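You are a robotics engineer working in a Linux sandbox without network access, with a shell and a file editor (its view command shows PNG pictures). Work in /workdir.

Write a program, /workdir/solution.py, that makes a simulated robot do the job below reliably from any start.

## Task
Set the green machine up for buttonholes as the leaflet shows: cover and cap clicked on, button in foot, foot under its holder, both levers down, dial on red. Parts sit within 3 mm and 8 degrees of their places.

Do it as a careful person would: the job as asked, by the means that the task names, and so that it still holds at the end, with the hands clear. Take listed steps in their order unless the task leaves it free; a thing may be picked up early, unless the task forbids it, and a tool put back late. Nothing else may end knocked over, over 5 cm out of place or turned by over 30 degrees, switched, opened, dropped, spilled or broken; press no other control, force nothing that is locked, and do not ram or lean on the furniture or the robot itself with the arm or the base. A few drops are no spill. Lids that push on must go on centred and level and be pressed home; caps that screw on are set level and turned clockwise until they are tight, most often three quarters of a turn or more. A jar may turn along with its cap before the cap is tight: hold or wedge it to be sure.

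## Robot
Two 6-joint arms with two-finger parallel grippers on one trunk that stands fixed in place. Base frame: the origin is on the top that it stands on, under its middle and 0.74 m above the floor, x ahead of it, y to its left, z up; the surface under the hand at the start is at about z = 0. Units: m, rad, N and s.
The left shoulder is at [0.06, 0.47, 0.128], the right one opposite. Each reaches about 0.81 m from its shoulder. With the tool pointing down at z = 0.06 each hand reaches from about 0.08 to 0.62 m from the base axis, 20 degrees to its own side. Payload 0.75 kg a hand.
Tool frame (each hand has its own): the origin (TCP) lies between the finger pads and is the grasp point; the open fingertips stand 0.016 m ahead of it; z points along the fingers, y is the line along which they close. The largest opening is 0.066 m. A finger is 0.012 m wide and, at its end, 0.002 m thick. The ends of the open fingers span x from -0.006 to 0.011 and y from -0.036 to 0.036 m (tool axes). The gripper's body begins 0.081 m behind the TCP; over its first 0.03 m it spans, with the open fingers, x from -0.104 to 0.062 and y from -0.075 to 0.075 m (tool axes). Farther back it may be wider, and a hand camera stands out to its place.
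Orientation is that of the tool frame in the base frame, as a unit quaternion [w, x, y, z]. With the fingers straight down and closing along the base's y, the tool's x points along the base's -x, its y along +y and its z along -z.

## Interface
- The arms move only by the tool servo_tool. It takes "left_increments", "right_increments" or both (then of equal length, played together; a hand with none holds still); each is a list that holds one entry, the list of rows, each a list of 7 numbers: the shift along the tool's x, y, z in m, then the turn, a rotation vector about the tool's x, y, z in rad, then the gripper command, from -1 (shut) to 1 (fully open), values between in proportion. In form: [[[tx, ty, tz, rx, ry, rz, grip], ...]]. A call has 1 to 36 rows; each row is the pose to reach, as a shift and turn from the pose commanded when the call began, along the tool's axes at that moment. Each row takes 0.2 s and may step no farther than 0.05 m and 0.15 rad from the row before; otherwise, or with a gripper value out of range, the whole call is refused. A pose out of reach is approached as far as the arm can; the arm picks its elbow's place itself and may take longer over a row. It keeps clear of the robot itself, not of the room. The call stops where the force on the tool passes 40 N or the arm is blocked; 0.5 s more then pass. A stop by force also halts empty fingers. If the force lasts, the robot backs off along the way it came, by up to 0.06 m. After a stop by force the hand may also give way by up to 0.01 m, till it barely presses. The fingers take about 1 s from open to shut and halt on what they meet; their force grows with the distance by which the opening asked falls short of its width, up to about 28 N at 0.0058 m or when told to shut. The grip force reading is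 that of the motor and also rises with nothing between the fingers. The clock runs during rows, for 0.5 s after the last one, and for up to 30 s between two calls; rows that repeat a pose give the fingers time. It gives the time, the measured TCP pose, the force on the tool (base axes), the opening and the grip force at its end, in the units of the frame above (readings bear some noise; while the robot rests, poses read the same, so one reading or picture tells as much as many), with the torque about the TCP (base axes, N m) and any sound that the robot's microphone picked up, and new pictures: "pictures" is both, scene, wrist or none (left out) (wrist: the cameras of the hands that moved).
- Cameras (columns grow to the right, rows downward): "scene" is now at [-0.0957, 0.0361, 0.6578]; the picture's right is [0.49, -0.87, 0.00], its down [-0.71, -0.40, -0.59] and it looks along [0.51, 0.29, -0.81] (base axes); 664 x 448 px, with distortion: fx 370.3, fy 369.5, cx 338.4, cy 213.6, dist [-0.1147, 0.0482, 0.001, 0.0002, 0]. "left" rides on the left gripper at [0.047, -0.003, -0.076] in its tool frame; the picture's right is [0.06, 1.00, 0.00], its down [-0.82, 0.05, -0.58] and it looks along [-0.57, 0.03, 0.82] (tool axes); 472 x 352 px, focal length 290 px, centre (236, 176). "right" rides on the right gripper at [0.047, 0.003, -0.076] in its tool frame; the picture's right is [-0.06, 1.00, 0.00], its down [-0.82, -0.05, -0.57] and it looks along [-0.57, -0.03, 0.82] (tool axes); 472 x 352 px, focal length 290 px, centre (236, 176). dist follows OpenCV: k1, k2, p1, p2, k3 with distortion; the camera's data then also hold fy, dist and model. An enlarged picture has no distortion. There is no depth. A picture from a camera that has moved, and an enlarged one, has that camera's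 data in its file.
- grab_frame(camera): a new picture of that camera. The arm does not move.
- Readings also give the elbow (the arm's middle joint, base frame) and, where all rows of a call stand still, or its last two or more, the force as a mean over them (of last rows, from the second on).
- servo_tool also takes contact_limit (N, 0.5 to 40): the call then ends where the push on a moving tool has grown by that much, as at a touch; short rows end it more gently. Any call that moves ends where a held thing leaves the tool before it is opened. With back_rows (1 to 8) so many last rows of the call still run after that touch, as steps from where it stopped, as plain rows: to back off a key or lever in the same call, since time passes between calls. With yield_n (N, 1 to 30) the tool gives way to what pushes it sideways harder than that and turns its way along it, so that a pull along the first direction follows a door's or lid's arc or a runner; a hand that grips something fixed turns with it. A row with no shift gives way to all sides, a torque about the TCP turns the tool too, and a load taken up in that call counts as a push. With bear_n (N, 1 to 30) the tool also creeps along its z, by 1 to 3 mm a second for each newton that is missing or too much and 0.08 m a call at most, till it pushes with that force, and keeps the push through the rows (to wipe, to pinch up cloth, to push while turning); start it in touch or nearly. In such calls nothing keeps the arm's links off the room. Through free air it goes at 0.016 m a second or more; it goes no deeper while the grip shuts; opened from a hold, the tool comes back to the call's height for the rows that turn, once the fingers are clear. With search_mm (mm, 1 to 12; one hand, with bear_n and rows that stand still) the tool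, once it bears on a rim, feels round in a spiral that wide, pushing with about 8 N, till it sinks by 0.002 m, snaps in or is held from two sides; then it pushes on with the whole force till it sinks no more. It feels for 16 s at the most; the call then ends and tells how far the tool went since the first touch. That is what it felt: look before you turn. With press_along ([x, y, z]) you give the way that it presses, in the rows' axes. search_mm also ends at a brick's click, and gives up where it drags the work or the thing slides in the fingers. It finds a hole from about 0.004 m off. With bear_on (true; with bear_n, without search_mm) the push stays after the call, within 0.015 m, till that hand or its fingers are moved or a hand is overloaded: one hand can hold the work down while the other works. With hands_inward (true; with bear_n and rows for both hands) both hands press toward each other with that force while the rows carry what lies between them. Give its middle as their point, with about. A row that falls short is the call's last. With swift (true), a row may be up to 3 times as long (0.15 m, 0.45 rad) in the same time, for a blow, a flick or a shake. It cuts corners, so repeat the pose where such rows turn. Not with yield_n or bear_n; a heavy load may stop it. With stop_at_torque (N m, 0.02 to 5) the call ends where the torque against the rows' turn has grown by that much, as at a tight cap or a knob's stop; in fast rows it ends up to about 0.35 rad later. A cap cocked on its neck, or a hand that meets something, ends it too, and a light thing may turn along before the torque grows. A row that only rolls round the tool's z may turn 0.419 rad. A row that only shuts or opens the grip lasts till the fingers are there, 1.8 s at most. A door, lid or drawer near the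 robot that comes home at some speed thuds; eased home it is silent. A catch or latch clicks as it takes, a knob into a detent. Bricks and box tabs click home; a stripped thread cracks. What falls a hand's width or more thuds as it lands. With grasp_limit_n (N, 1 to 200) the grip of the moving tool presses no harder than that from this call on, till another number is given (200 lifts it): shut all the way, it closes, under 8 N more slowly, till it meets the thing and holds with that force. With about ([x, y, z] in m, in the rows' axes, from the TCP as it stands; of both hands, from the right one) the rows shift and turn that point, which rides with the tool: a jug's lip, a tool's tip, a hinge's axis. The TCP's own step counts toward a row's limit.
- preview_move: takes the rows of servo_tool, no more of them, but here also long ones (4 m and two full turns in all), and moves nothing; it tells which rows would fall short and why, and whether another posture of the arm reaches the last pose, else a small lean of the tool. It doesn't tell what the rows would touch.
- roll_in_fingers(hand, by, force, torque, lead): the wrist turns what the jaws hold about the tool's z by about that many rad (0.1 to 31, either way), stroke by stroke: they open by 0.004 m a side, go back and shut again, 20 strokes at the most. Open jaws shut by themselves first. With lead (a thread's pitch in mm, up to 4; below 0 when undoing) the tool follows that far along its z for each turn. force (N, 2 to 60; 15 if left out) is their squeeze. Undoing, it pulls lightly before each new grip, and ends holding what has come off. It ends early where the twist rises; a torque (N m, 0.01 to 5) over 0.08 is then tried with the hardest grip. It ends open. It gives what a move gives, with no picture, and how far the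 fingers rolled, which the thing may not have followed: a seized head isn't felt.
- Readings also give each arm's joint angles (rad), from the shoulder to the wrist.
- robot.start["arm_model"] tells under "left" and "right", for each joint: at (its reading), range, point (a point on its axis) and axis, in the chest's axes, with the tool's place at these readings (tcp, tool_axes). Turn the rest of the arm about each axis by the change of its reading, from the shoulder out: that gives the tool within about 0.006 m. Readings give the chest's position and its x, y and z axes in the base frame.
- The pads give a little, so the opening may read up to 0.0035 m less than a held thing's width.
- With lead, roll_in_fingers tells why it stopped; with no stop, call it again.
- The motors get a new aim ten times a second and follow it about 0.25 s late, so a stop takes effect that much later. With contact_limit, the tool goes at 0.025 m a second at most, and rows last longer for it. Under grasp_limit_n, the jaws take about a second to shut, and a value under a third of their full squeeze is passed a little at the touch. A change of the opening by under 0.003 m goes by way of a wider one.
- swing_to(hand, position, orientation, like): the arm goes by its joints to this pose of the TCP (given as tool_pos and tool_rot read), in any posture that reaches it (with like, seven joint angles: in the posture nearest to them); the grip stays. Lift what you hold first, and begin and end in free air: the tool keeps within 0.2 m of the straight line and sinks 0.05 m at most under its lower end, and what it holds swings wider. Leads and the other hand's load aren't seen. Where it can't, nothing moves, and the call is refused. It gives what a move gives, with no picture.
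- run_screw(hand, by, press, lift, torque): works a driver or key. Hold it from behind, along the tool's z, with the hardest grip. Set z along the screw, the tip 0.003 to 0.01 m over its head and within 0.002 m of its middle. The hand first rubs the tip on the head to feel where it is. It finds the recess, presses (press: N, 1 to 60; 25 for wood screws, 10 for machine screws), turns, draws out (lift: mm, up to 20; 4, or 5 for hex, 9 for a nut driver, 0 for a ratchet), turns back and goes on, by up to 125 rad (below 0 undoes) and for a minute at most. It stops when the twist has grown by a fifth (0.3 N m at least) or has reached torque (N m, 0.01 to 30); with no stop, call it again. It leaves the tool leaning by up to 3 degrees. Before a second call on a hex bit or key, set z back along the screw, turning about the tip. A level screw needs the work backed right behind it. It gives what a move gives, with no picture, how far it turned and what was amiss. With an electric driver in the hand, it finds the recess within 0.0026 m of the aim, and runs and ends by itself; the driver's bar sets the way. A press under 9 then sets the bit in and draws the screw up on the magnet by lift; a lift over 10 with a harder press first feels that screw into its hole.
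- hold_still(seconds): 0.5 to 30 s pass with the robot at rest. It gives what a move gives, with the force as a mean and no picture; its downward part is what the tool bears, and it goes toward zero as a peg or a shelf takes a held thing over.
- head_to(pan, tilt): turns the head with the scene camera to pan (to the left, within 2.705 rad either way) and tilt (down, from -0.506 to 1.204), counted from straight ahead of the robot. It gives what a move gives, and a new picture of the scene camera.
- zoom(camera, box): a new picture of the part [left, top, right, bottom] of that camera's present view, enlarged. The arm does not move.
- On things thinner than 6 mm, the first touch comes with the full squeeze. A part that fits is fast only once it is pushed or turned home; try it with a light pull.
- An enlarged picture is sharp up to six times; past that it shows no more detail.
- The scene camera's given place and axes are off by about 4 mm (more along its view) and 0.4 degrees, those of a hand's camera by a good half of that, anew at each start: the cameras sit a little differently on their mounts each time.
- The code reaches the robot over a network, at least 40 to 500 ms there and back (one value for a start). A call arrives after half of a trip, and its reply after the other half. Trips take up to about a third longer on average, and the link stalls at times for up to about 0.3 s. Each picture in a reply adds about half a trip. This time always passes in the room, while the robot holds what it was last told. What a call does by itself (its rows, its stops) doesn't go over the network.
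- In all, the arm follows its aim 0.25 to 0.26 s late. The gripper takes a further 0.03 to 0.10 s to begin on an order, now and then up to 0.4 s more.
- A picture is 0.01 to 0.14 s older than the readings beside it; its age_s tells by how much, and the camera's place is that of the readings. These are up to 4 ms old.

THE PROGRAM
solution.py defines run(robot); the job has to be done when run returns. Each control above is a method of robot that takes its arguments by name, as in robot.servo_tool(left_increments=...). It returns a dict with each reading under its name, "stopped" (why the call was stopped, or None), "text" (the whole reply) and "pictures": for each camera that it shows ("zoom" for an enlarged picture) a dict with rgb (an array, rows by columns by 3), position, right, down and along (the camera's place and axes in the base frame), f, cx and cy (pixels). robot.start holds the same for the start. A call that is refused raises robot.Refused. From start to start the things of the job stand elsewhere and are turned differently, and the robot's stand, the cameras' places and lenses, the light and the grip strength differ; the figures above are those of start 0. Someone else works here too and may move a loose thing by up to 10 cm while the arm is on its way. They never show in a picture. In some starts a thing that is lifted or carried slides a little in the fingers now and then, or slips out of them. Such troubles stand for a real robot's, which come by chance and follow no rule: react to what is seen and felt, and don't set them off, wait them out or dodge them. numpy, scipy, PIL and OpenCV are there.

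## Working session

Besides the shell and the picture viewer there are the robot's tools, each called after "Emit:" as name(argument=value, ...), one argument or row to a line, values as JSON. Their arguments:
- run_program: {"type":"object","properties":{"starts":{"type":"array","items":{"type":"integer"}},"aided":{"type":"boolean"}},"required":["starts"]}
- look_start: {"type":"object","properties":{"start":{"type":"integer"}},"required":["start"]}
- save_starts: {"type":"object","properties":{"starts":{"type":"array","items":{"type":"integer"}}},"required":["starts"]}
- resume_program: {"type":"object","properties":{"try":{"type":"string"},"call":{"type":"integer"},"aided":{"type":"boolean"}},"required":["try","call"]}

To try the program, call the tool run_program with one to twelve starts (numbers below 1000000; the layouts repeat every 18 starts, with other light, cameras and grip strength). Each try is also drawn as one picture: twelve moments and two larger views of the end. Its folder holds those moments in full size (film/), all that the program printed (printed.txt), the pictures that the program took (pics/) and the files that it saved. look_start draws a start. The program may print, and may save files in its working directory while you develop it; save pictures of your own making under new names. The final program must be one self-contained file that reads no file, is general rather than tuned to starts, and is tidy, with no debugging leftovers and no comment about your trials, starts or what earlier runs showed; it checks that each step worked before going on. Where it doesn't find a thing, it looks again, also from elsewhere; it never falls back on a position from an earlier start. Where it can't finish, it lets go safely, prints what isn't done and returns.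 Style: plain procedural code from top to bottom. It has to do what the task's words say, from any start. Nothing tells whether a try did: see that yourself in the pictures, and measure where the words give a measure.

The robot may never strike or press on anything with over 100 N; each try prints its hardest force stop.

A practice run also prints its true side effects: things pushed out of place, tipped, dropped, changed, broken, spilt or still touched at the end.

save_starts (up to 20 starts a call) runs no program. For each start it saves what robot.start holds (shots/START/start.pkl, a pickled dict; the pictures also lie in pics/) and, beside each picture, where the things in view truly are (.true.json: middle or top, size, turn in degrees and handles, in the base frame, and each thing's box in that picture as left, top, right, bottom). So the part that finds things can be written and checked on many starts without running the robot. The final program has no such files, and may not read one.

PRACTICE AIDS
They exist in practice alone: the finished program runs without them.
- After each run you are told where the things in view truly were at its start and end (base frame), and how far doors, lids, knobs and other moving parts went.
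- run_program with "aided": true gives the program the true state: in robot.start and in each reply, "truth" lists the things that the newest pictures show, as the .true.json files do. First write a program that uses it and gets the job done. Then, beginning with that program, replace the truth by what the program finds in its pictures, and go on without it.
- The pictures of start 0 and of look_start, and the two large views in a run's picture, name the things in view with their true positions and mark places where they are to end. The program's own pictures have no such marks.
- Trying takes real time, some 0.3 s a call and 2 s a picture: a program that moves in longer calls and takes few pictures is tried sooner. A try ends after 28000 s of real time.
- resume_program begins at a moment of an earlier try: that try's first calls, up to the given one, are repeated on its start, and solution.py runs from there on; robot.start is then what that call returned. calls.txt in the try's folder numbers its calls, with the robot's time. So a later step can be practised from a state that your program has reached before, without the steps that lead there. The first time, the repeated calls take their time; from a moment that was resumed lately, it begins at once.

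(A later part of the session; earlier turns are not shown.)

```bash
cd /workdir && cat src/k_hands.py src/l_controls.py src/m_run.py
```

```text
# ---------------------------------------------------------------- taking a part

def part_pose(hand):
    return tool_pose(hand) @ arms[hand]['hold']


def spot(hand, name):
    """Looks at a loose part from near by and puts its pose right, also if it has been moved a little way."""
    view, before = hand_view(hand), things[name]
    for _ in range(2):
        own = level_freedoms(things[name], 0.003, 0.06 if SYMMETRY.get(name, 1) else 0)
        if sight(hand, view, name, own, 0.5, 72 if name in ('basket', 'cam', 'bobbin', 'button') else 0) >= 0.5:
            return
        if things[name] is before:
            find_parts(view, [name], lambda places: np.linalg.norm(places - before[:3, 3], axis=1) < 0.12)
    raise Trouble('the %s is not where it was' % name)


def feel(hand, view):
    """Finds how the part lies in the fingers."""
    arm, tool = arms[hand], tool_pose(hand)
    name, T = arm['load'], part_pose(hand)
    pivot = apply(tool, TIP - 0.003 * Z)
    spin = freedoms(T[:3, 3], 0, (0, 0, 0.03 if SYMMETRY.get(name, 1) else 0), T[:3, :3])
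    free = np.hstack([freedoms(pivot, (0.001, 0.0005, 0.001), (0.01, 0.02, 0.005), tool[:3, :3]), spin])
    found, met = fit(view, SHAPES[name], T, free, 10)[:2]
    if met < 0.6:
        turns = [(turned(T, tool[:3, 1] * a * DEG, pivot), np.zeros(free.shape[1])) for a in range(-40, 41, 5)]
        slid, better = fit(view, SHAPES[name], T, free * 3, 30, turns, 6)[:2]
        pixels = [project(view, apply(place, SHAPES[name]['edges'][:, :3])) for place in (found, slid)]
        if better > met + 0.08 and np.linalg.norm(pixels[0] - pixels[1], axis=1).mean() > 2.5:
            found, met = slid, better
    if met > 0.4:
        arm['hold'] = inv(tool) @ found
    aim_view(hand, view)
    return met


def follow_part(name, grasp, before):
    """A grip that was planned for a part at another pose."""
    return things[name] @ inv(before) @ grasp if name in KEYED else shifted(grasp, (things[name] - before)[:3, 3])


def take(name, then):
    """Takes a part and lifts it. Gives the hand, and whether it holds the part with one of the wanted grips."""
    for _ in range(6):
        pick = plan_pick(name, then) or make_room(name, then)
        hand, grasp, width = pick['hand'], pick['grasp'], pick['width']
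        arm, planned = arms[hand], things[name]
        arm['grip'] = 2 * (width + SPARE_GAP) / WIDEST - 1
        go(hand, backed(grasp))
        spot(hand, name)
        moved_to = follow_part(name, grasp, planned)
        if np.dot(gap_between(moved_to, grasp), (1, 0.05)) > 0.02 or pick_room(hand, name, moved_to, width) < -0.003:
            continue
        glide(hand, backed(moved_to, 0.022))
        spot(hand, name)
        grasp = follow_part(name, grasp, planned)
        if np.dot(gap_between(moved_to, grasp), (1, 0.05)) > 0.008:
            continue
        settle(hand, backed(grasp, 0.012), 0.001)
        glide(hand, grasp, 0.03)
        settle(hand, grasp, 0.001)
        hold = inv(tool_pose(hand)) @ things[name]
        set_gap(hand, 0)
        if abs(arm['gap'] - width + 0.001) < 0.003:
            arm.update(load=name, width=width, hold=shifted(hold, -Y * apply(hold, pick['point'])[1]))
            glide(hand, shifted(tool_pose(hand), 0.03 * Z))
            feel(hand, hand_view(hand))
            return hand, pick['fits']
        set_gap(hand, width + SPARE_GAP)
        glide(hand, backed(grasp))
    raise Trouble('the %s could not be taken' % name)


def make_room(name, then):
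    """Moves aside a neighbour that is in the way of every grip on a part. Gives the grip that this frees."""
    near = [other for other in loose_parts() if other in things and 0 < gap_between(things[other], things[name])[0] < 0.13]
    for other in sorted(near, key=lambda other: gap_between(things[other], things[name])[0]):
        place = things.pop(other)
        helps = plan_pick(name, then)
        things[other] = place
        if helps and plan_pick(other, []):
            put_down(take(other, [])[0], [])
            if pick := plan_pick(name, then):
                return pick
    raise Trouble('no room to take the ' + name)


# ---------------------------------------------------------------- putting it down

def let_go(hand, wider):
    """Opens the fingers and draws them back."""
    arm = arms[hand]
    things[arm['load']] = part_pose(hand)
    set_gap(hand, arm['width'] + wider)
    arm['load'] = None
    glide(hand, backed(tool_pose(hand), 0.01), 0.02)
    glide(hand, backed(tool_pose(hand), 0.035))


def put_down(hand, then):
    """Stands the held part on the table, where it can be taken with one of those grips."""
    arm = arms[hand]
    name = arm['load']
    place = stand_for(name, hand, arm['hold'], arm['width'], then)
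    if place is None:
        raise Trouble('no room to put the %s down' % name)
    go(hand, shifted(place, 0.03 * Z) @ inv(arm['hold']))
    feel(hand, hand_view(hand))
    settle(hand, shifted(place, 0.005 * Z) @ inv(arm['hold']), 0.003)
    dip(hand, arm['hold'][:3, 3], part_pose(hand)[2, 3] + 0.002)
    let_go(hand, SPARE_GAP)
    things[name] = pose(things[name][:3, 3] * (1, 1, 0), Z * yaw_of(things[name]))
    spot(hand, name)


def fetch(name):
    """Takes a part so that it can be put on the machine. Gives the hand."""
    for other in loose_parts():
        if name == 'cover' and other in things and stands_on(other, name):
            put_down(take(other, [])[0], [])
    for _ in range(4):
        then = fitting_grips(name)
        hand, fits = take(name, then)
        if fits:
            return hand
        put_down(hand, then)
    raise Trouble('no fitting grip on the ' + name)


# ---------------------------------------------------------------- putting it on the machine

def seat_for(hand):
    """The held part's seat; a round part is turned as suits the hand."""
    arm = arms[hand]
    name, seat = arm['load'], seat_of(arm['load'])
    if name in KEYED:
        return seat
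    lean = lean_of(inv(arm['hold'])) / DEG
    ways = sorted((way for way in placings(name) if way[0] == hand), key=lambda way: max(abs(way[2] - lean), 1.5))
    if not ways:
        raise Trouble('no room to put the %s on the machine' % name)
    return seat @ pose(turn=Z * (ways[0][1] * DEG - heading_of(inv(arm['hold']))))


def look_round(hand):
    view = hand_view(hand)
    feel(hand, view)
    sight(hand, view, 'machine')


def stir(hand, seat, radius, push):
    """Leads the part round in a widening spiral while it bears down."""
    start = shifted(tool_pose(hand), -Z * push)
    start[:2, 3] += (seat - part_pose(hand))[:2, 3]
    shares = np.r_[np.linspace(0.15, 1, 24), np.linspace(0.9, 0, 8)]
    path = [solve(hand, shifted(start, radius * share * np.array([np.cos(k * 0.8), np.sin(k * 0.8), 0])), 0) for k, share in enumerate(shares)]
    follow(hand, [q for q in path if q is not None], learn=False)


def put_on(hand):
    """Puts the held part on its place on the machine."""
    arm = arms[hand]
    name, seat = arm['load'], seat_for(hand)
    entry, release, away = (np.array(value) * MM for value in SEATS[name][1:])
    away, on_top = things['machine'][:3, :3] @ away, seat[2, 3] > 0.2

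    def tool_at(by):
        return shifted(seat, by) @ inv(arm['hold'])

    def height():
        return (part_pose(hand) - seat)[2, 3]

    def entered():
        return name in ('foot', 'button') or height() < entry - min(0.003, entry / 2)

    go(hand, tool_at(away - unit(tool_at(0)[:3, 2] * (1, 1, 0)) * on_top * (0.055 if name == 'cam' else 0.04)))
    look_round(hand)
    if leeway(hand, [tool_at(Z * release), tool_at(Z * entry), tool_at(away)], arm['width'], [name] + BENEATH.get(name, [])) < -0.011:
        raise Trouble('the %s lies askew in the fingers' % name)
    if name == 'foot':
        settle(hand, tool_at(away * (1, 1, 0) + 0.004 * Z), 0.002)
    else:
        glide(hand, tool_at(Z * max(entry + 0.009, 0.022 if name == 'basket' else 0)))
    for _ in range(4):
        glide(hand, tool_at(Z * (entry + 0.003)), 0.025)
        look_round(hand)
        point, goal = arm['hold'][:3, 3], max(release, entry - 0.005)
        settle(hand, tool_at(Z * (entry + 0.003) - dip_step(hand, point, height() - entry)[1]), 0.0005, point, 0.002)
        dip(hand, point, height() - goal + (0 if name == 'button' else 0.001 if on_top else 0.002))
        if not entered():
            stir(hand, seat, 0.003, 0.005)
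        if entered():
            break
        glide(hand, tool_at(Z * (entry + 0.008)), 0.025)
    else:
        glide(hand, tool_at(away))
        raise Trouble('the %s did not go on' % name)
    if goal > release:
        for level in np.arange(release + 0.005, goal - 0.008, 0.02)[::-1]:
            glide(hand, tool_at(Z * level), 0.03, False)
        glide(hand, tool_at(Z * (release - 0.003)), 0.03, False)
    let_go(hand, SPARE_GAP if on_top else 0.005)
    things[name] = seat


def clicked(since):
    """Whether a catch was heard to take since then, and not to come loose again."""
    heard = [sound for sound in sounds[since:] if sound in ('snap', 'click', 'pop')]
    return bool(heard) and heard[-1] != 'pop'


def press_home(hand, name, since):
    """Presses on the middle of a part with the fingertips till its catch takes."""
    top = apply(things[name], Z * CATCHES[name] * MM)
    T = tip_pose(top / MM, heading_of(tool_pose(hand)) / DEG, lean_of(tool_pose(hand)) / DEG)
    for _ in range(3):
        if clicked(since):
            return
        set_gap(hand, 0.006)
        glide(hand, shifted(T, 0.014 * Z))
        settle(hand, shifted(T, 0.007 * Z), 0.001)
        for depth in (0.006, 0.013, 0.02, 0.028):
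            if not clicked(since):
                glide(hand, shifted(T, -Z * depth), 0.025, False)
        glide(hand, shifted(T, 0.008 * Z), 0.025, False)
        glide(hand, backed(T, 0.04))
    if not clicked(since):
        raise Trouble('the %s did not click' % name)


def check_seat(hand, name):
    """Looks whether a part sits where it should; if not, its pose is put right and that is a trouble."""
    view, seat = hand_view(hand), things[name]
    sight(hand, view, 'machine')
    found, met = fit(view, SHAPES[name], seat, freedoms(seat[:3, 3], (0.0015, 0.0015, 0.001), (0.02, 0.02, 0.04)), 16)[:2]
    return found, met


def add_landmark(name):
    """A part on top of the machine helps from now on to see where the machine is."""
    edges = moved(SHAPES[name]['edges'][:56 if name == 'cam' else None], inv(things['machine']) @ things[name])
    SHAPES['machine'] = {**SHAPES['machine'], 'edges': np.vstack([SHAPES['machine']['edges'], edges])}


def install(name):
    if name not in things:
        raise Trouble('the %s was not found' % name)
    hand, since = fetch(name), len(sounds)
    put_on(hand)
    check_seat(hand, name)
    if name in CATCHES:
        press_home(hand, name, since)
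    if name in ('cam', 'spindle', 'felt', 'reel'):
        add_landmark(name)


# ---------------------------------------------------------------- the levers and the dial

def read_control(hand, name):
    """Looks how far a control has gone, as a share of its way; None if it does not show."""
    view = hand_view(hand)
    sight(hand, view, 'machine')
    view['screens'] = [(shape, T) for shape, T in view['screens'] if shape is not SHAPES[name]]
    best = (0.0, None)
    for share in np.linspace(0, 1, 21):
        T = things['machine'] @ control_pose(name, share)
        way = things['machine'] @ control_pose(name, share + 0.025) @ inv(T)
        free = np.column_stack([np.r_[way[:3, 3], turn_of(way)], freedoms(T[:3, 3], 0.0005, 0)])
        _, met, x, _ = refine([view], SHAPES[name], T, free, None, (4, 3, 2))
        best = max(best, (met, share + 0.025 * x[0]), key=lambda find: find[0])
    if best[0] < 0.45:
        return None
    things[name] = things['machine'] @ control_pose(name, best[1])
    return best[1]


def best_hold(name, holds, gap, shares):
    """Of these hands and tool poses on a control, that with most room all along the control's way."""
    def room(hand, hold):
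        poses = [things['machine'] @ control_pose(name, share) @ hold for share in shares]
        poses = [backed(poses[0])] + poses + [backed(poses[-1])]
        return min(leeway(hand, poses, gap, [name]), 0.001)

    hand, hold = max(holds, key=lambda way: room(*way))
    if room(hand, hold) < -0.004:
        raise Trouble('no room to work the ' + name)
    return hand, hold


def sweep(hand, name, hold, first, last, count):
    """Leads the tool along with a control."""
    path = [solve(hand, things['machine'] @ control_pose(name, share) @ hold, 0) for share in np.linspace(first, last, count)]
    follow(hand, [q for q in path if q is not None], learn=False)


def work(name, holds, gap, first_over, more_over):
    """Brings a control to its end: the fingers go to it, lead it along, draw back, and the camera checks it."""
    share = 0.0
    for attempt in range(4):
        hand, hold = best_hold(name, holds, gap, np.linspace(share, 1, 5))
        arms[hand]['grip'] = 2 * gap / WIDEST - 1
        go(hand, backed(things[name] @ hold, 0.045))
        share = read_control(hand, name) or share
        settle(hand, backed(things[name] @ hold, 0.018), 0.001)
        glide(hand, things[name] @ hold, 0.025, learn=False)
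        if name == 'dial':
            set_gap(hand, 0)
        sweep(hand, name, hold, share, 1 + first_over + attempt * more_over, 24)
        if name == 'dial':
            set_gap(hand, gap)
        end = things['machine'] @ control_pose(name, 1) @ hold
        glide(hand, end, 0.025, learn=False)
        glide(hand, backed(end, 0.045))
        things[name] = things['machine'] @ control_pose(name, 1)
        seen = read_control(hand, name)
        if seen is not None and seen > (0.9 if name == 'trip' else 0.96):
            return
        share = seen or 0.0
    raise Trouble('the %s did not reach its end' % name)


def facing(roll, heading=0, pitch=0):
    """Tool axes that point at the machine's front, the camera on top and then rolled clockwise by roll (degrees)."""
    return (pose(turn=Z * heading * DEG) @ pose(turn=Y * pitch * DEG) @ pose(turn=X * roll * DEG))[:3, :3] @ tool_axes(np.pi, -np.pi / 2)


def lower_lifter():
    gap = 0.024
    holds = [(hand, pose(np.array([2, -40, 10.2]) * MM, facing(90 * side - 8, heading, 3)) @ pose(-TIP - Y * side * -gap / 2))
             for side in (-1, 1) for hand, heading in (('right', 0), ('right', -5), ('left', -12))]
    work('lifter', holds, gap, 0.18, 0.12)


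def lower_trip():
    holds = [('left', tip_pose((78, 36, 139.5), heading, lean)) for lean in (-45, -38, -55) for heading in (100, 110, 90, 125)]
    holds += [('left', tip_pose((78, 36, 139.5), heading, lean)) for lean in (30, 20) for heading in (-80, -65, -90)]
    work('trip', holds, 0.0, 0.25, 0.2)


def turn_dial():
    holds = [('right', pose((0.01, 0, 0), facing(roll)) @ pose(-TIP * Z)) for roll in (0, 180)]
    work('dial', holds, 0.024, 0.02, 0.03)


# ---------------------------------------------------------------- the job

STEPS = ['basket', 'bobbin', 'cover', 'cam', 'spindle', 'felt', 'reel', 'cap', 'foot', 'lifter', 'button', 'trip', 'dial']
CONTROLS = {'lifter': lower_lifter, 'trip': lower_trip, 'dial': turn_dial}


def empty_hands():
    for hand, arm in arms.items():
        if arm['load']:
            put_down(hand, [])


def do_step(name):
    """After a trouble the hands are emptied, the table is looked over and the step is begun again."""
    for attempt in range(5):
        try:
            if attempt:
                empty_hands()
                survey()
            return CONTROLS[name]() if name in CONTROLS else install(name)
        except Trouble as trouble:
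            print('%s: %s' % (name, trouble))
    raise Trouble('the step with the %s kept failing' % name)


def withdraw():
    """Leaves nothing in the fingers and both hands clear."""
    for hand, arm in arms.items():
        try:
            if arm['load']:
                put_down(hand, [])
        except (Trouble, robot.Refused) as trouble:
            print(trouble)
        try:
            if not arm['load']:
                park(hand)
        except (Trouble, robot.Refused) as trouble:
            print(trouble)


def run(given):
    start_up(given)
    try:
        find_parts(find_fixtures(), PARTS)
        for hand in ('right', 'left'):
            get_bearings(hand)
        search()
        for name in STEPS:
            do_step(name)
            done.append(name)
    except (Trouble, robot.Refused) as trouble:
        print('Stopped: %s. Not done: %s.' % (trouble, ', '.join(name for name in STEPS if name not in done)))
    withdraw()
```

```bash
cd /workdir && cat src/d_parts.py src/e_machine.py && cat dev/base3.py dev/an8.py mk.sh
```

```text
# ---------------------------------------------------------------- the loose things
# Each has its origin under its middle and is turned as it sits on the machine, whose front faces -x.

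def opposite(tone):
    return tuple(-c for c in tone)


def around(count, distance, height, first=0):
    return [(distance * np.cos(a), distance * np.sin(a), height) for a in first * DEG + np.arange(count) * 2 * np.pi / count]


def foot_edges():
    edges = [rectangle((-65.3, -10.5, 9), (-49.1, 10.5, 9), ANY, 1.5),
             circle((49.5, 0, 6.8), 10.4, span=(-48, 48)), circle((49.5, 0, 6.8), 10.4, span=(132, 228)),
             rectangle((-4, 10.5, 9), (0, 15, 9), step=1.5), rectangle((14, 10.5, 9), (18, 15, 9), step=1.5),
             line((-34.7, -2.5, 5), (-34.7, 2.5, 5), X, Z, LIGHT, 1), line((-33.3, -2.5, 5), (-33.3, 2.5, 5), -X, Z, LIGHT, 1)]
    for x, half, z, inside, face in ((65.5, 10, 6.8, -X, Z), (33.6, 10, 6.8, X, Z), (65.5, 10, 0, -X, X), (-65.3, 10, 0, X, -X),
                                     (13.7, 7, 2.9, X, Z), (-24.3, 7, 1.1, -X, Z), (-43.4, 7, 1.1, X, Z)):
        edges.append(line((x, -half, z), (x, half, z), inside, face))
    for side in (Y, -Y):
        for x0, x1, y, z, inside, face in ((-63, 64, 10.5, 0, -side, side), (-46, 31, 10.5, 4.45, -side, Z),
                                           (-46, 31, 7.5, 4.45, side, Z), (-22, 13, 7.5, 0, side, -side),
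                                           (34, 42, 10.5, 6.8, -side, Z), (57, 65, 10.5, 6.8, -side, Z)):
            edges.append(line((x0, y * side[1], z), (x1, y * side[1], z), inside, face, step=3.5))
    return edges


SHAPES = {
    'basket': model([circle((0, 0, 14), 17.25), circle((0, 0, 14), 12.2), circle((0, 0, 12.6), 10.7),
                     circle((0, 0, 0.5), 17.5, DARK, 'out'), limbs((0, 0), 1, 13, 17.5, DARK),
                     circle((0, -20.2, 5.3), 1.9, LIGHT), rectangle((-3.5, -22.8, 5.3), (3.5, -15, 5.3), step=1)],
                    [box((-3.5, 3.5), (-22.8, -17), (0, 5.3))], [drum(17.5, 0, 14)]),
    'bobbin': model([circle((0, 0, 12), 10), circle((0, 0, 12), 3.15, DARK), circle((0, 0, 0), 10, ANY, 'out'),
                     limbs((0, 0), 1.5, 10.5, 9.4, RED, 1.5)] + [circle(c, 1.95, RED, n=8) for c in around(6, 6.73, 12, 30)],
                    drums=[drum(10, 0, 12)]),
    'cover': model([rectangle((-21.7, -32.6, 2.5), (21.7, 32.6, 2.5), ANY, 1),
                    rectangle((-19.1, -13.1, 11), (-13.4, 13.1, 11), ANY, 1, 1.5),
                    line((-19.1, -13, 2.5), (-19.1, 13, 2.5), X, -X), line((-13.4, -13, 2.5), (-13.4, 13, 2.5), -X, X)],
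                   [box((-19.1, -13.4), (-13.1, 13.1), (0, 11)), box((-21.7, 21.7), (-32.6, 32.6), (1.3, 2.5))]),
    'cam': model([circle((0, 0, 15), 17.7), circle((0, 0, 15), 5.4, DARK, span=(-125, 125)), circle((0, 0, 5), 17.7, ANY, 'out'),
                  line((-3.3, -3.5, 15), (-3.3, 3.5, 15), X, Z, DARK, 1),
                  rectangle((-13.55, -7.95, 15), (-7.6, 7.95, 15), LABEL, 0.3, 1.5),
                  rectangle((-11.3, -5.65, 15), (-9.9, 5.65, 15), opposite(LABEL), 0.1, 2)]
                 + [circle((0, 0, 5), radius, YELLOW, span=(a + middle - 7, a + middle + 7), n=3)
                    for a in range(0, 360, 40) for radius, middle in ((24, 0), (21.6, 20))],
                 drums=[drum(17.7, 0, 15), drum(24, 0, 5)]),
    'spindle': model([circle((0, 0, 20.6), 13), circle((0, 0, 12.5), 13, ANY, 'out'), limbs((0, 0), 13, 20, 13, ANY, 1.5),
                      limbs((0, 0), 24, 88, 2.7), circle((0, 0, 90), 1.8), limbs((0, 0), 1, 11, 3.8, ANY, 1.5)],
                     drums=[drum(13, 12.5, 20.6), drum(2.7, 20, 90), drum(3.8, 0, 13)]),
    'felt': model([circle((0, 0, 4), 14), circle((0, 0, 4), 3.5, DARK), circle((0, 0, 0), 14, ANY, 'out')],
                  drums=[drum(14, 0, 4)]),
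    'reel': model([circle((0, 0, 54), 14.95), circle((0, 0, 54), 12.8, RED), circle((0, 0, 54), 5.4, opposite(RED)),
                   circle((0, 0, 52.9), 3.45, DARK), limbs((0, 0), 4, 50, 14.6, RED), circle((0, 0, 0), 15, ANY, 'out'),
                   circle((0, 0, 2.2), 14.6, ANY, 'out')], drums=[drum(15, 0, 54)]),
    'cap': model([circle((0, 0, 2.8), 14.1), circle((0, 0, 0), 14.1, ANY, 'out'), circle((0, 0, 15), 7.5),
                  circle((0, 0, 15), 3, DARK), limbs((0, 0), 4, 14, 8.1, ANY, 1.5)],
                 drums=[drum(8.1, 0, 15), drum(14.1, 0, 2.8)]),
    'foot': model(foot_edges(), [box((-65.5, -49), (-10.5, 10.5), (0, 9)), box((-49, 34), (7.5, 10.5), (0, 4.5)),
                                 box((-49, 34), (-10.5, -7.5), (0, 4.5)), box((33.6, 39), (-10.5, 10.5), (0, 6.8)),
                                 box((60, 65.5), (-10.5, 10.5), (0, 6.8)), box((13.7, 65.5), (-10.5, 10.5), (0, 2.9)),
                                 box((-4, 0), (10.5, 15), (0, 9)), box((14, 18), (10.5, 15), (0, 9))]),
    'button': model([circle((0, 0, 3), 9.95, BLUE), circle((0, 0, 5), 8)]
                    + [circle(c, 0.9, DARK, n=6) for c in around(4, 3.1, 4, 45)], drums=[drum(10, 0, 4.5)]),
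    'rest': model([rectangle((-22, -90, 5.6), (22, 90, 5.6), DARK, 2, 5), rectangle((-14.5, 47.5, 20), (14.5, 76, 20), ANY, 1),
                   circle((0, 62, 20), 4.3, DARK)],
                  [box((-22, 22), (-90, 90), (0, 5.6)), box((-14.5, 14.5), (47.5, 76), (0, 20)),
                   box((-16.2, 16.2), (-4.5, 4.5), (0, 14)), box((-16.2, 16.2), (-66.8, -57.8), (0, 14))]),
}


# ---------------------------------------------------------------- the machine
# Its origin is on the table under the middle of the well.

BED, FLOOR, TOP = 72.4, 55.5, 236.5
DIAL_AXIS, LIFTER_AXIS = np.array([-30.7, -194.1, 156]) * MM, np.array([22, -45, 151]) * MM
DIAL_TURN, LIFTER_TURN, TRIP_TRAVEL = 120 * DEG, 55 * DEG, 36 * MM

SHAPES['machine'] = model(
    [rectangle((-21.7, -32.8, BED), (21.7, 32.8, BED)), rectangle((-19.7, -30.8, BED - 2.7), (19.7, 30.8, BED - 2.7), DARK),
     circle((0, 0, 59.85), 20, LIGHT, span=(-70, 250)), circle((0, 0, 59.85), 17.8, DARK, span=(-70, 250)),
     circle((0, -27, 55.7), 1.9, LIGHT), rectangle((21.7, -33.1, BED), (65.2, 33.1, BED)),
     circle((57.1, -28.1, BED), 3), circle((57.1, 26, BED), 3),
     rectangle((12.7, -146.1, 182.2), (12.7, -46.1, 222.7), CREAM, 5, 4), rectangle((12.7, 1, 150.3), (12.7, 2.9, 226.7), DARK, 0.2, 4),
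     rectangle((-11.3, -230.1, 104.1), (-11.3, -158.2, 204.7), CREAM, 6, 4), disc((7.2, -12.1, 196.4), 10),
     rectangle((-11.3, -224.2, 165.1), (-11.3, -218, 177.4), RED),
     circle((45.2, -96.1, TOP + 0.3), 24.86, CREAM), circle((45.2, -96.1, TOP + 10.2), 5, span=(-120, 120)),
     circle((47, -190, TOP), 7.8), circle((47, -190, TOP), 4, DARK)]
    + [rectangle((26.1, y - 1, BED), (48, y + 1, BED), DARK) for y in (6.1, 2.05, -2.1, -6.15)],
    [box((-29, -21.7), (-243, 62), (0, BED)), box((21.7, 98), (-243, 62), (0, BED)),
     box((-29, 98), (32.8, 62), (0, BED)), box((-29, 98), (-243, -32.8), (0, BED)), box((-29, 98), (-40, 40), (0, FLOOR)),
     box((12.7, 82), (-236, 21), (172, TOP)), box((12.7, 82), (-45, 21), (142, TOP)), box((7.2, 13), (-21, -3), (187, 206)),
     box((-11.3, 82), (-236, -152), (BED, 220)), box((12, 82), (-262, -236), (150, 226)),
     box((29, 37), (-11, 4), (114, 142)), box((34, 45), (-2.5, 2.5), (83.5, 90)), box((43, 58), (-4, 15), (88, 108)),
     box((24, 46), (62, 80), (0, 6))],
    [drum(5, TOP, TOP + 10.2, (45.2, -96.1)), drum(0.8, 92, 114, (32.5, 0)), drum(3.5, 108, 142, (48.5, 2))])

SHAPES['dial'] = model([rectangle((0, -1.25, 6), (0, 1.25, 18.2), RED, 0.2, 1), rectangle((0, -3.7, -18.2), (0, 3.7, 18.2), ANY, 1, 3)],
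                       [box((0, 14), (-5, 5), (-20, 20)), box((14, 19), (-19, 19), (-19, 19))])
SHAPES['lifter'] = model([line((-6.35, a, za), (-6.35, b, zb), inside, -X, CREAM) for a, za, b, zb, inside in (
    (-3, 5.7, -29, 5.7, -Z), (-3, -3.6, -29, -3.6, Z), (-29, 5.7, -52.5, 9.8, -Z), (-29, -3.6, -54.5, 0.5, Z), (-54.5, 1.5, -53.5, 9, Y))],
    [box((-6.5, 7), (-30, 0), (-3.6, 5.7)), box((-6.5, 7), (-54.5, -30), (-2, 8.5))])
SHAPES['trip'] = model([rectangle((71.1, 14, 134.5), (85.3, 45.2, 134.5), ANY, 1.5), line((71.1, 16, 126.5), (71.1, 43, 126.5), Z, -X, RED),
                        line((73, 45.2, 126.5), (83, 45.2, 126.5), Z, Y, RED)],
                       [box((71, 85.3), (14, 45.2), (126.5, 134.5)), box((78, 83), (11, 16), (114, 127))])
SHAPES['leaflet'] = model([rectangle((0, -210, 2), (0, 210, 306), ANY, 3, 8, ANY)], [box((0, 20), (-210, 210), (0, 306))])
LEAFLET_SLANT = pose((-0.097, 0, 0), Y * 30 * DEG)


def control_pose(name, share):
    """A control's pose on the machine, that share of the way from its start to its end."""
    return {'dial': pose(DIAL_AXIS, X * DIAL_TURN * (share - 0.5)), 'lifter': pose(LIFTER_AXIS, X * LIFTER_TURN * share),
            'trip': pose(-Z * TRIP_TRAVEL * share)}[name]


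import pickle, time, traceback, builtins
np.set_printoptions(suppress=True, precision=1, linewidth=200)
LOG = []
TRUTH = {}
NAMES={'basket':'black bobbin basket','bobbin':'plastic bobbin','cover':'smoked well cover','cam':'yellow buttonhole cam','spindle':'long spool spindle','felt':'red felt washer','reel':'silk reel','cap':'reel cap','foot':'grey sliding foot','button':'coat button','rest':'small parts rest'}
NPIC = [0]
DETAIL = open('detail.txt', 'w')
def dbg(*a): builtins.print(*a, file=DETAIL, flush=True)
def print(*a): builtins.print(*a); dbg('PRINT', *a)
_tr = take_readings
def take_readings(reply):
    LAST[0] = reply
    odd = [l for l in (reply.get('text') or '').split('\n') if l and not l.startswith(('t:', 'left_', 'right_', 'chest', 'head', 'left joints', 'right joints')) and 'truth' not in l and 'camera' not in l and 'picture' not in l]
    if odd: dbg('    !', reply.get('t'), ' | '.join(odd)[:330])
    truth = reply.get('truth') or []
    truth = truth if isinstance(truth, dict) else {t['name']: t for t in truth}
    for n, full in NAMES.items():
        if full in truth and full in TRUTH and n != CUR[0] and np.linalg.norm(np.subtract(truth[full]['centre'], TRUTH[full]['centre'])) > 0.003 and n not in done:
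            print(f"MOVED {n} during {CUR[0]} t={reply.get('t')} from {np.array(TRUTH[full]['centre'])*1000} {TRUTH[full]['yaw']} to {np.array(truth[full]['centre'])*1000} {truth[full]['yaw']} tilt {truth[full].get('tilt')}")
    TRUTH.update(truth)
    return _tr(reply)
LAST = [None]; CUR = [None]
_command = command
def command(hand, aims):
    e = dict(kind='cmd', hand=hand, q0=arms[hand]['q'], aims=np.array(aims)); LOG.append(e)
    try: return _command(hand, aims)
    finally: e.update(q=arms[hand]['q'], stopped=LAST[0].get('stopped'), gap=arms[hand]['gap'], text=LAST[0].get('text'))
_hand_view = hand_view
def hand_view(hand, picture=None):
    reply = take_readings(robot.grab_frame(camera=hand))
    picture = reply['pictures'][hand]
    ok, jpg = cv2.imencode('.png', picture['rgb'])
    LOG.append(dict(kind='pic', n=NPIC[0], hand=hand, png=jpg, pic={k: v for k, v in picture.items() if k != 'rgb'}, arm={k: v for k, v in arms[hand].items()}, things=dict(things), truth=dict(TRUTH), t=reply.get('t'), machine=SHAPES['machine']['edges'], done=list(done)))
    NPIC[0] += 1
    return _hand_view(hand, picture)
def after(hand):
    e = next(e for e in LOG[::-1] if e['kind'] == 'pic'); e['arm2'] = dict(arms[hand]); e['things2'] = dict(things)
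def tr(name):
    t = TRUTH.get(NAMES.get(name))
    if not t: return ''
    c = np.array(t['centre'][:2]) - OFFS[0]
    return f"truth {c*1000} z{t['foot_top_z'][0]*1000:.0f} yaw{(t['yaw']+270)%360-180:.0f} tilt{t['tilt']}"
OFFS = [np.zeros(2)]
_ff = find_fixtures
def find_fixtures():
    v = _ff(); m = things['machine'][:2, 3]
    OFFS[0] = np.array([0.3038, 0.0321]) + np.round((m - (0.3038, 0.0321)) / 0.05) * 0.05 - m
    dbg('machine', show(things['machine']), 'offs', OFFS[0] * 1000); return v
_fp = find_parts
def find_parts(view, names, *a):
    _fp(view, names, *a); dbg('  find', [(n, (things[n][:3, 3] * 1000).round().tolist() if n in things else None) for n in names])
_sight = sight
def sight(hand, view, name, *a, **k):
    T0 = tool_pose(hand); P0 = things[name]
    m = _sight(hand, view, name, *a, **k); after(hand)
    dbg(f'  #{NPIC[0]-1} sight {name} {m:.2f} tool {(apply(tool_pose(hand)-T0,TIP))*1000} {np.degrees(gap_between(T0,tool_pose(hand))[1]):.1f}', '' if name == 'machine' else f'at {things[name][:3,3]*1000} {np.degrees(yaw_of(things[name])):.0f} {tr(name)}')
    return m
_feel = feel
def feel(hand, view):
    h0 = arms[hand]['hold']; m = _feel(hand, view); after(hand); h = arms[hand]['hold']; P = part_pose(hand)
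    dbg(f"  #{NPIC[0]-1} feel {float(m):.2f} gap {arms[hand]['gap']*1000:.1f} d {(h-h0)[:3,3]*1000} {np.degrees(turn_of(h@inv(h0)))} at {P[:3,3]*1000} yaw{np.degrees(yaw_of(P)):.0f} tilt{np.degrees(np.arccos(min(1,P[2,2]))):.1f} {tr(arms[hand]['load'])}")
    return m
def report(what, hand):
    name = arms[hand]['load']
    if name:
        P = part_pose(hand); d = (P - seat_of(name))[:3, 3]
        dbg(f"  {what} {d*1000 if np.linalg.norm(d) < 0.1 else P[:3,3]*1000} tilt {np.degrees(np.arccos(min(1,P[2,2]))):.1f} lag {(lag_of(hand)*1000).round()}")
_dip = dip
def dip(hand, *a): report('over', hand); r = _dip(hand, *a); report('down', hand); return r
_stir = stir
def stir(hand, *a): _stir(hand, *a); report('stirred', hand)
_let_go = let_go
def let_go(hand, *a): report('release', hand); _let_go(hand, *a)
_take = take
def take(name, then):
    was = CUR[0]; CUR[0] = name; r = _take(name, then); dbg('  took', name, r, f'lean {lean_of(tool_pose(r[0]))/DEG:.0f}'); return r
_cs = check_seat
def check_seat(hand, name):
    seat = things[name]; r = _cs(hand, name)
    if r: dbg(f'  #{NPIC[0]-1} seat {name} met {r[1]:.2f} {show(inv(seat) @ r[0])} seat {seat[:3,3]*1000} {tr(name)}')
    return r
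_rc = read_control
def read_control(hand, name):
    r = _rc(hand, name); after(hand)
    full = {'lifter': 'cream lifter lever', 'trip': 'red trip lever', 'dial': 'green pattern dial'}[name]
    dbg(f"  #{NPIC[0]-1} control {name} {r if r is None else round(r, 3)} truth {TRUTH.get(full, {}).get('now')}"); return r
_ds = do_step
def do_step(name):
    CUR[0] = name; dbg('==', name, 't', LAST[0].get('t')); _ds(name)
def show(T): return f"{(T[:3,3]*1000).round(1)} {np.degrees(turn_of(T)).round(1)}"
_run = run
def run(given):
    try: _run(given)
    except Exception: print(traceback.format_exc())
    finally: pickle.dump(LOG, open('log.pkl', 'wb'))
import pickle,sys,numpy as np
np.set_printoptions(suppress=True,precision=2,linewidth=220)
L=pickle.load(open(f'/workdir/runs/{sys.argv[1]}/log.pkl','rb'))
a,b=int(sys.argv[2]),int(sys.argv[3])
n=-1
for e in L:
    if e['kind']=='pic': n=e['n']; 
    if a<=n<=b:
        if e['kind']=='pic': print('pic',n,e['hand'])
        else:
            print(e['hand'],len(e['aims']),'q0',e['q0'],'aim',e['aims'][-1],'q',e['q'],e['stopped'])
            if len(sys.argv)>4: print(e['aims']); print(e['text'])
cat src/[a-y]_*.py dev/base3.py ${1:-dev/t.py} > solution.py
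```

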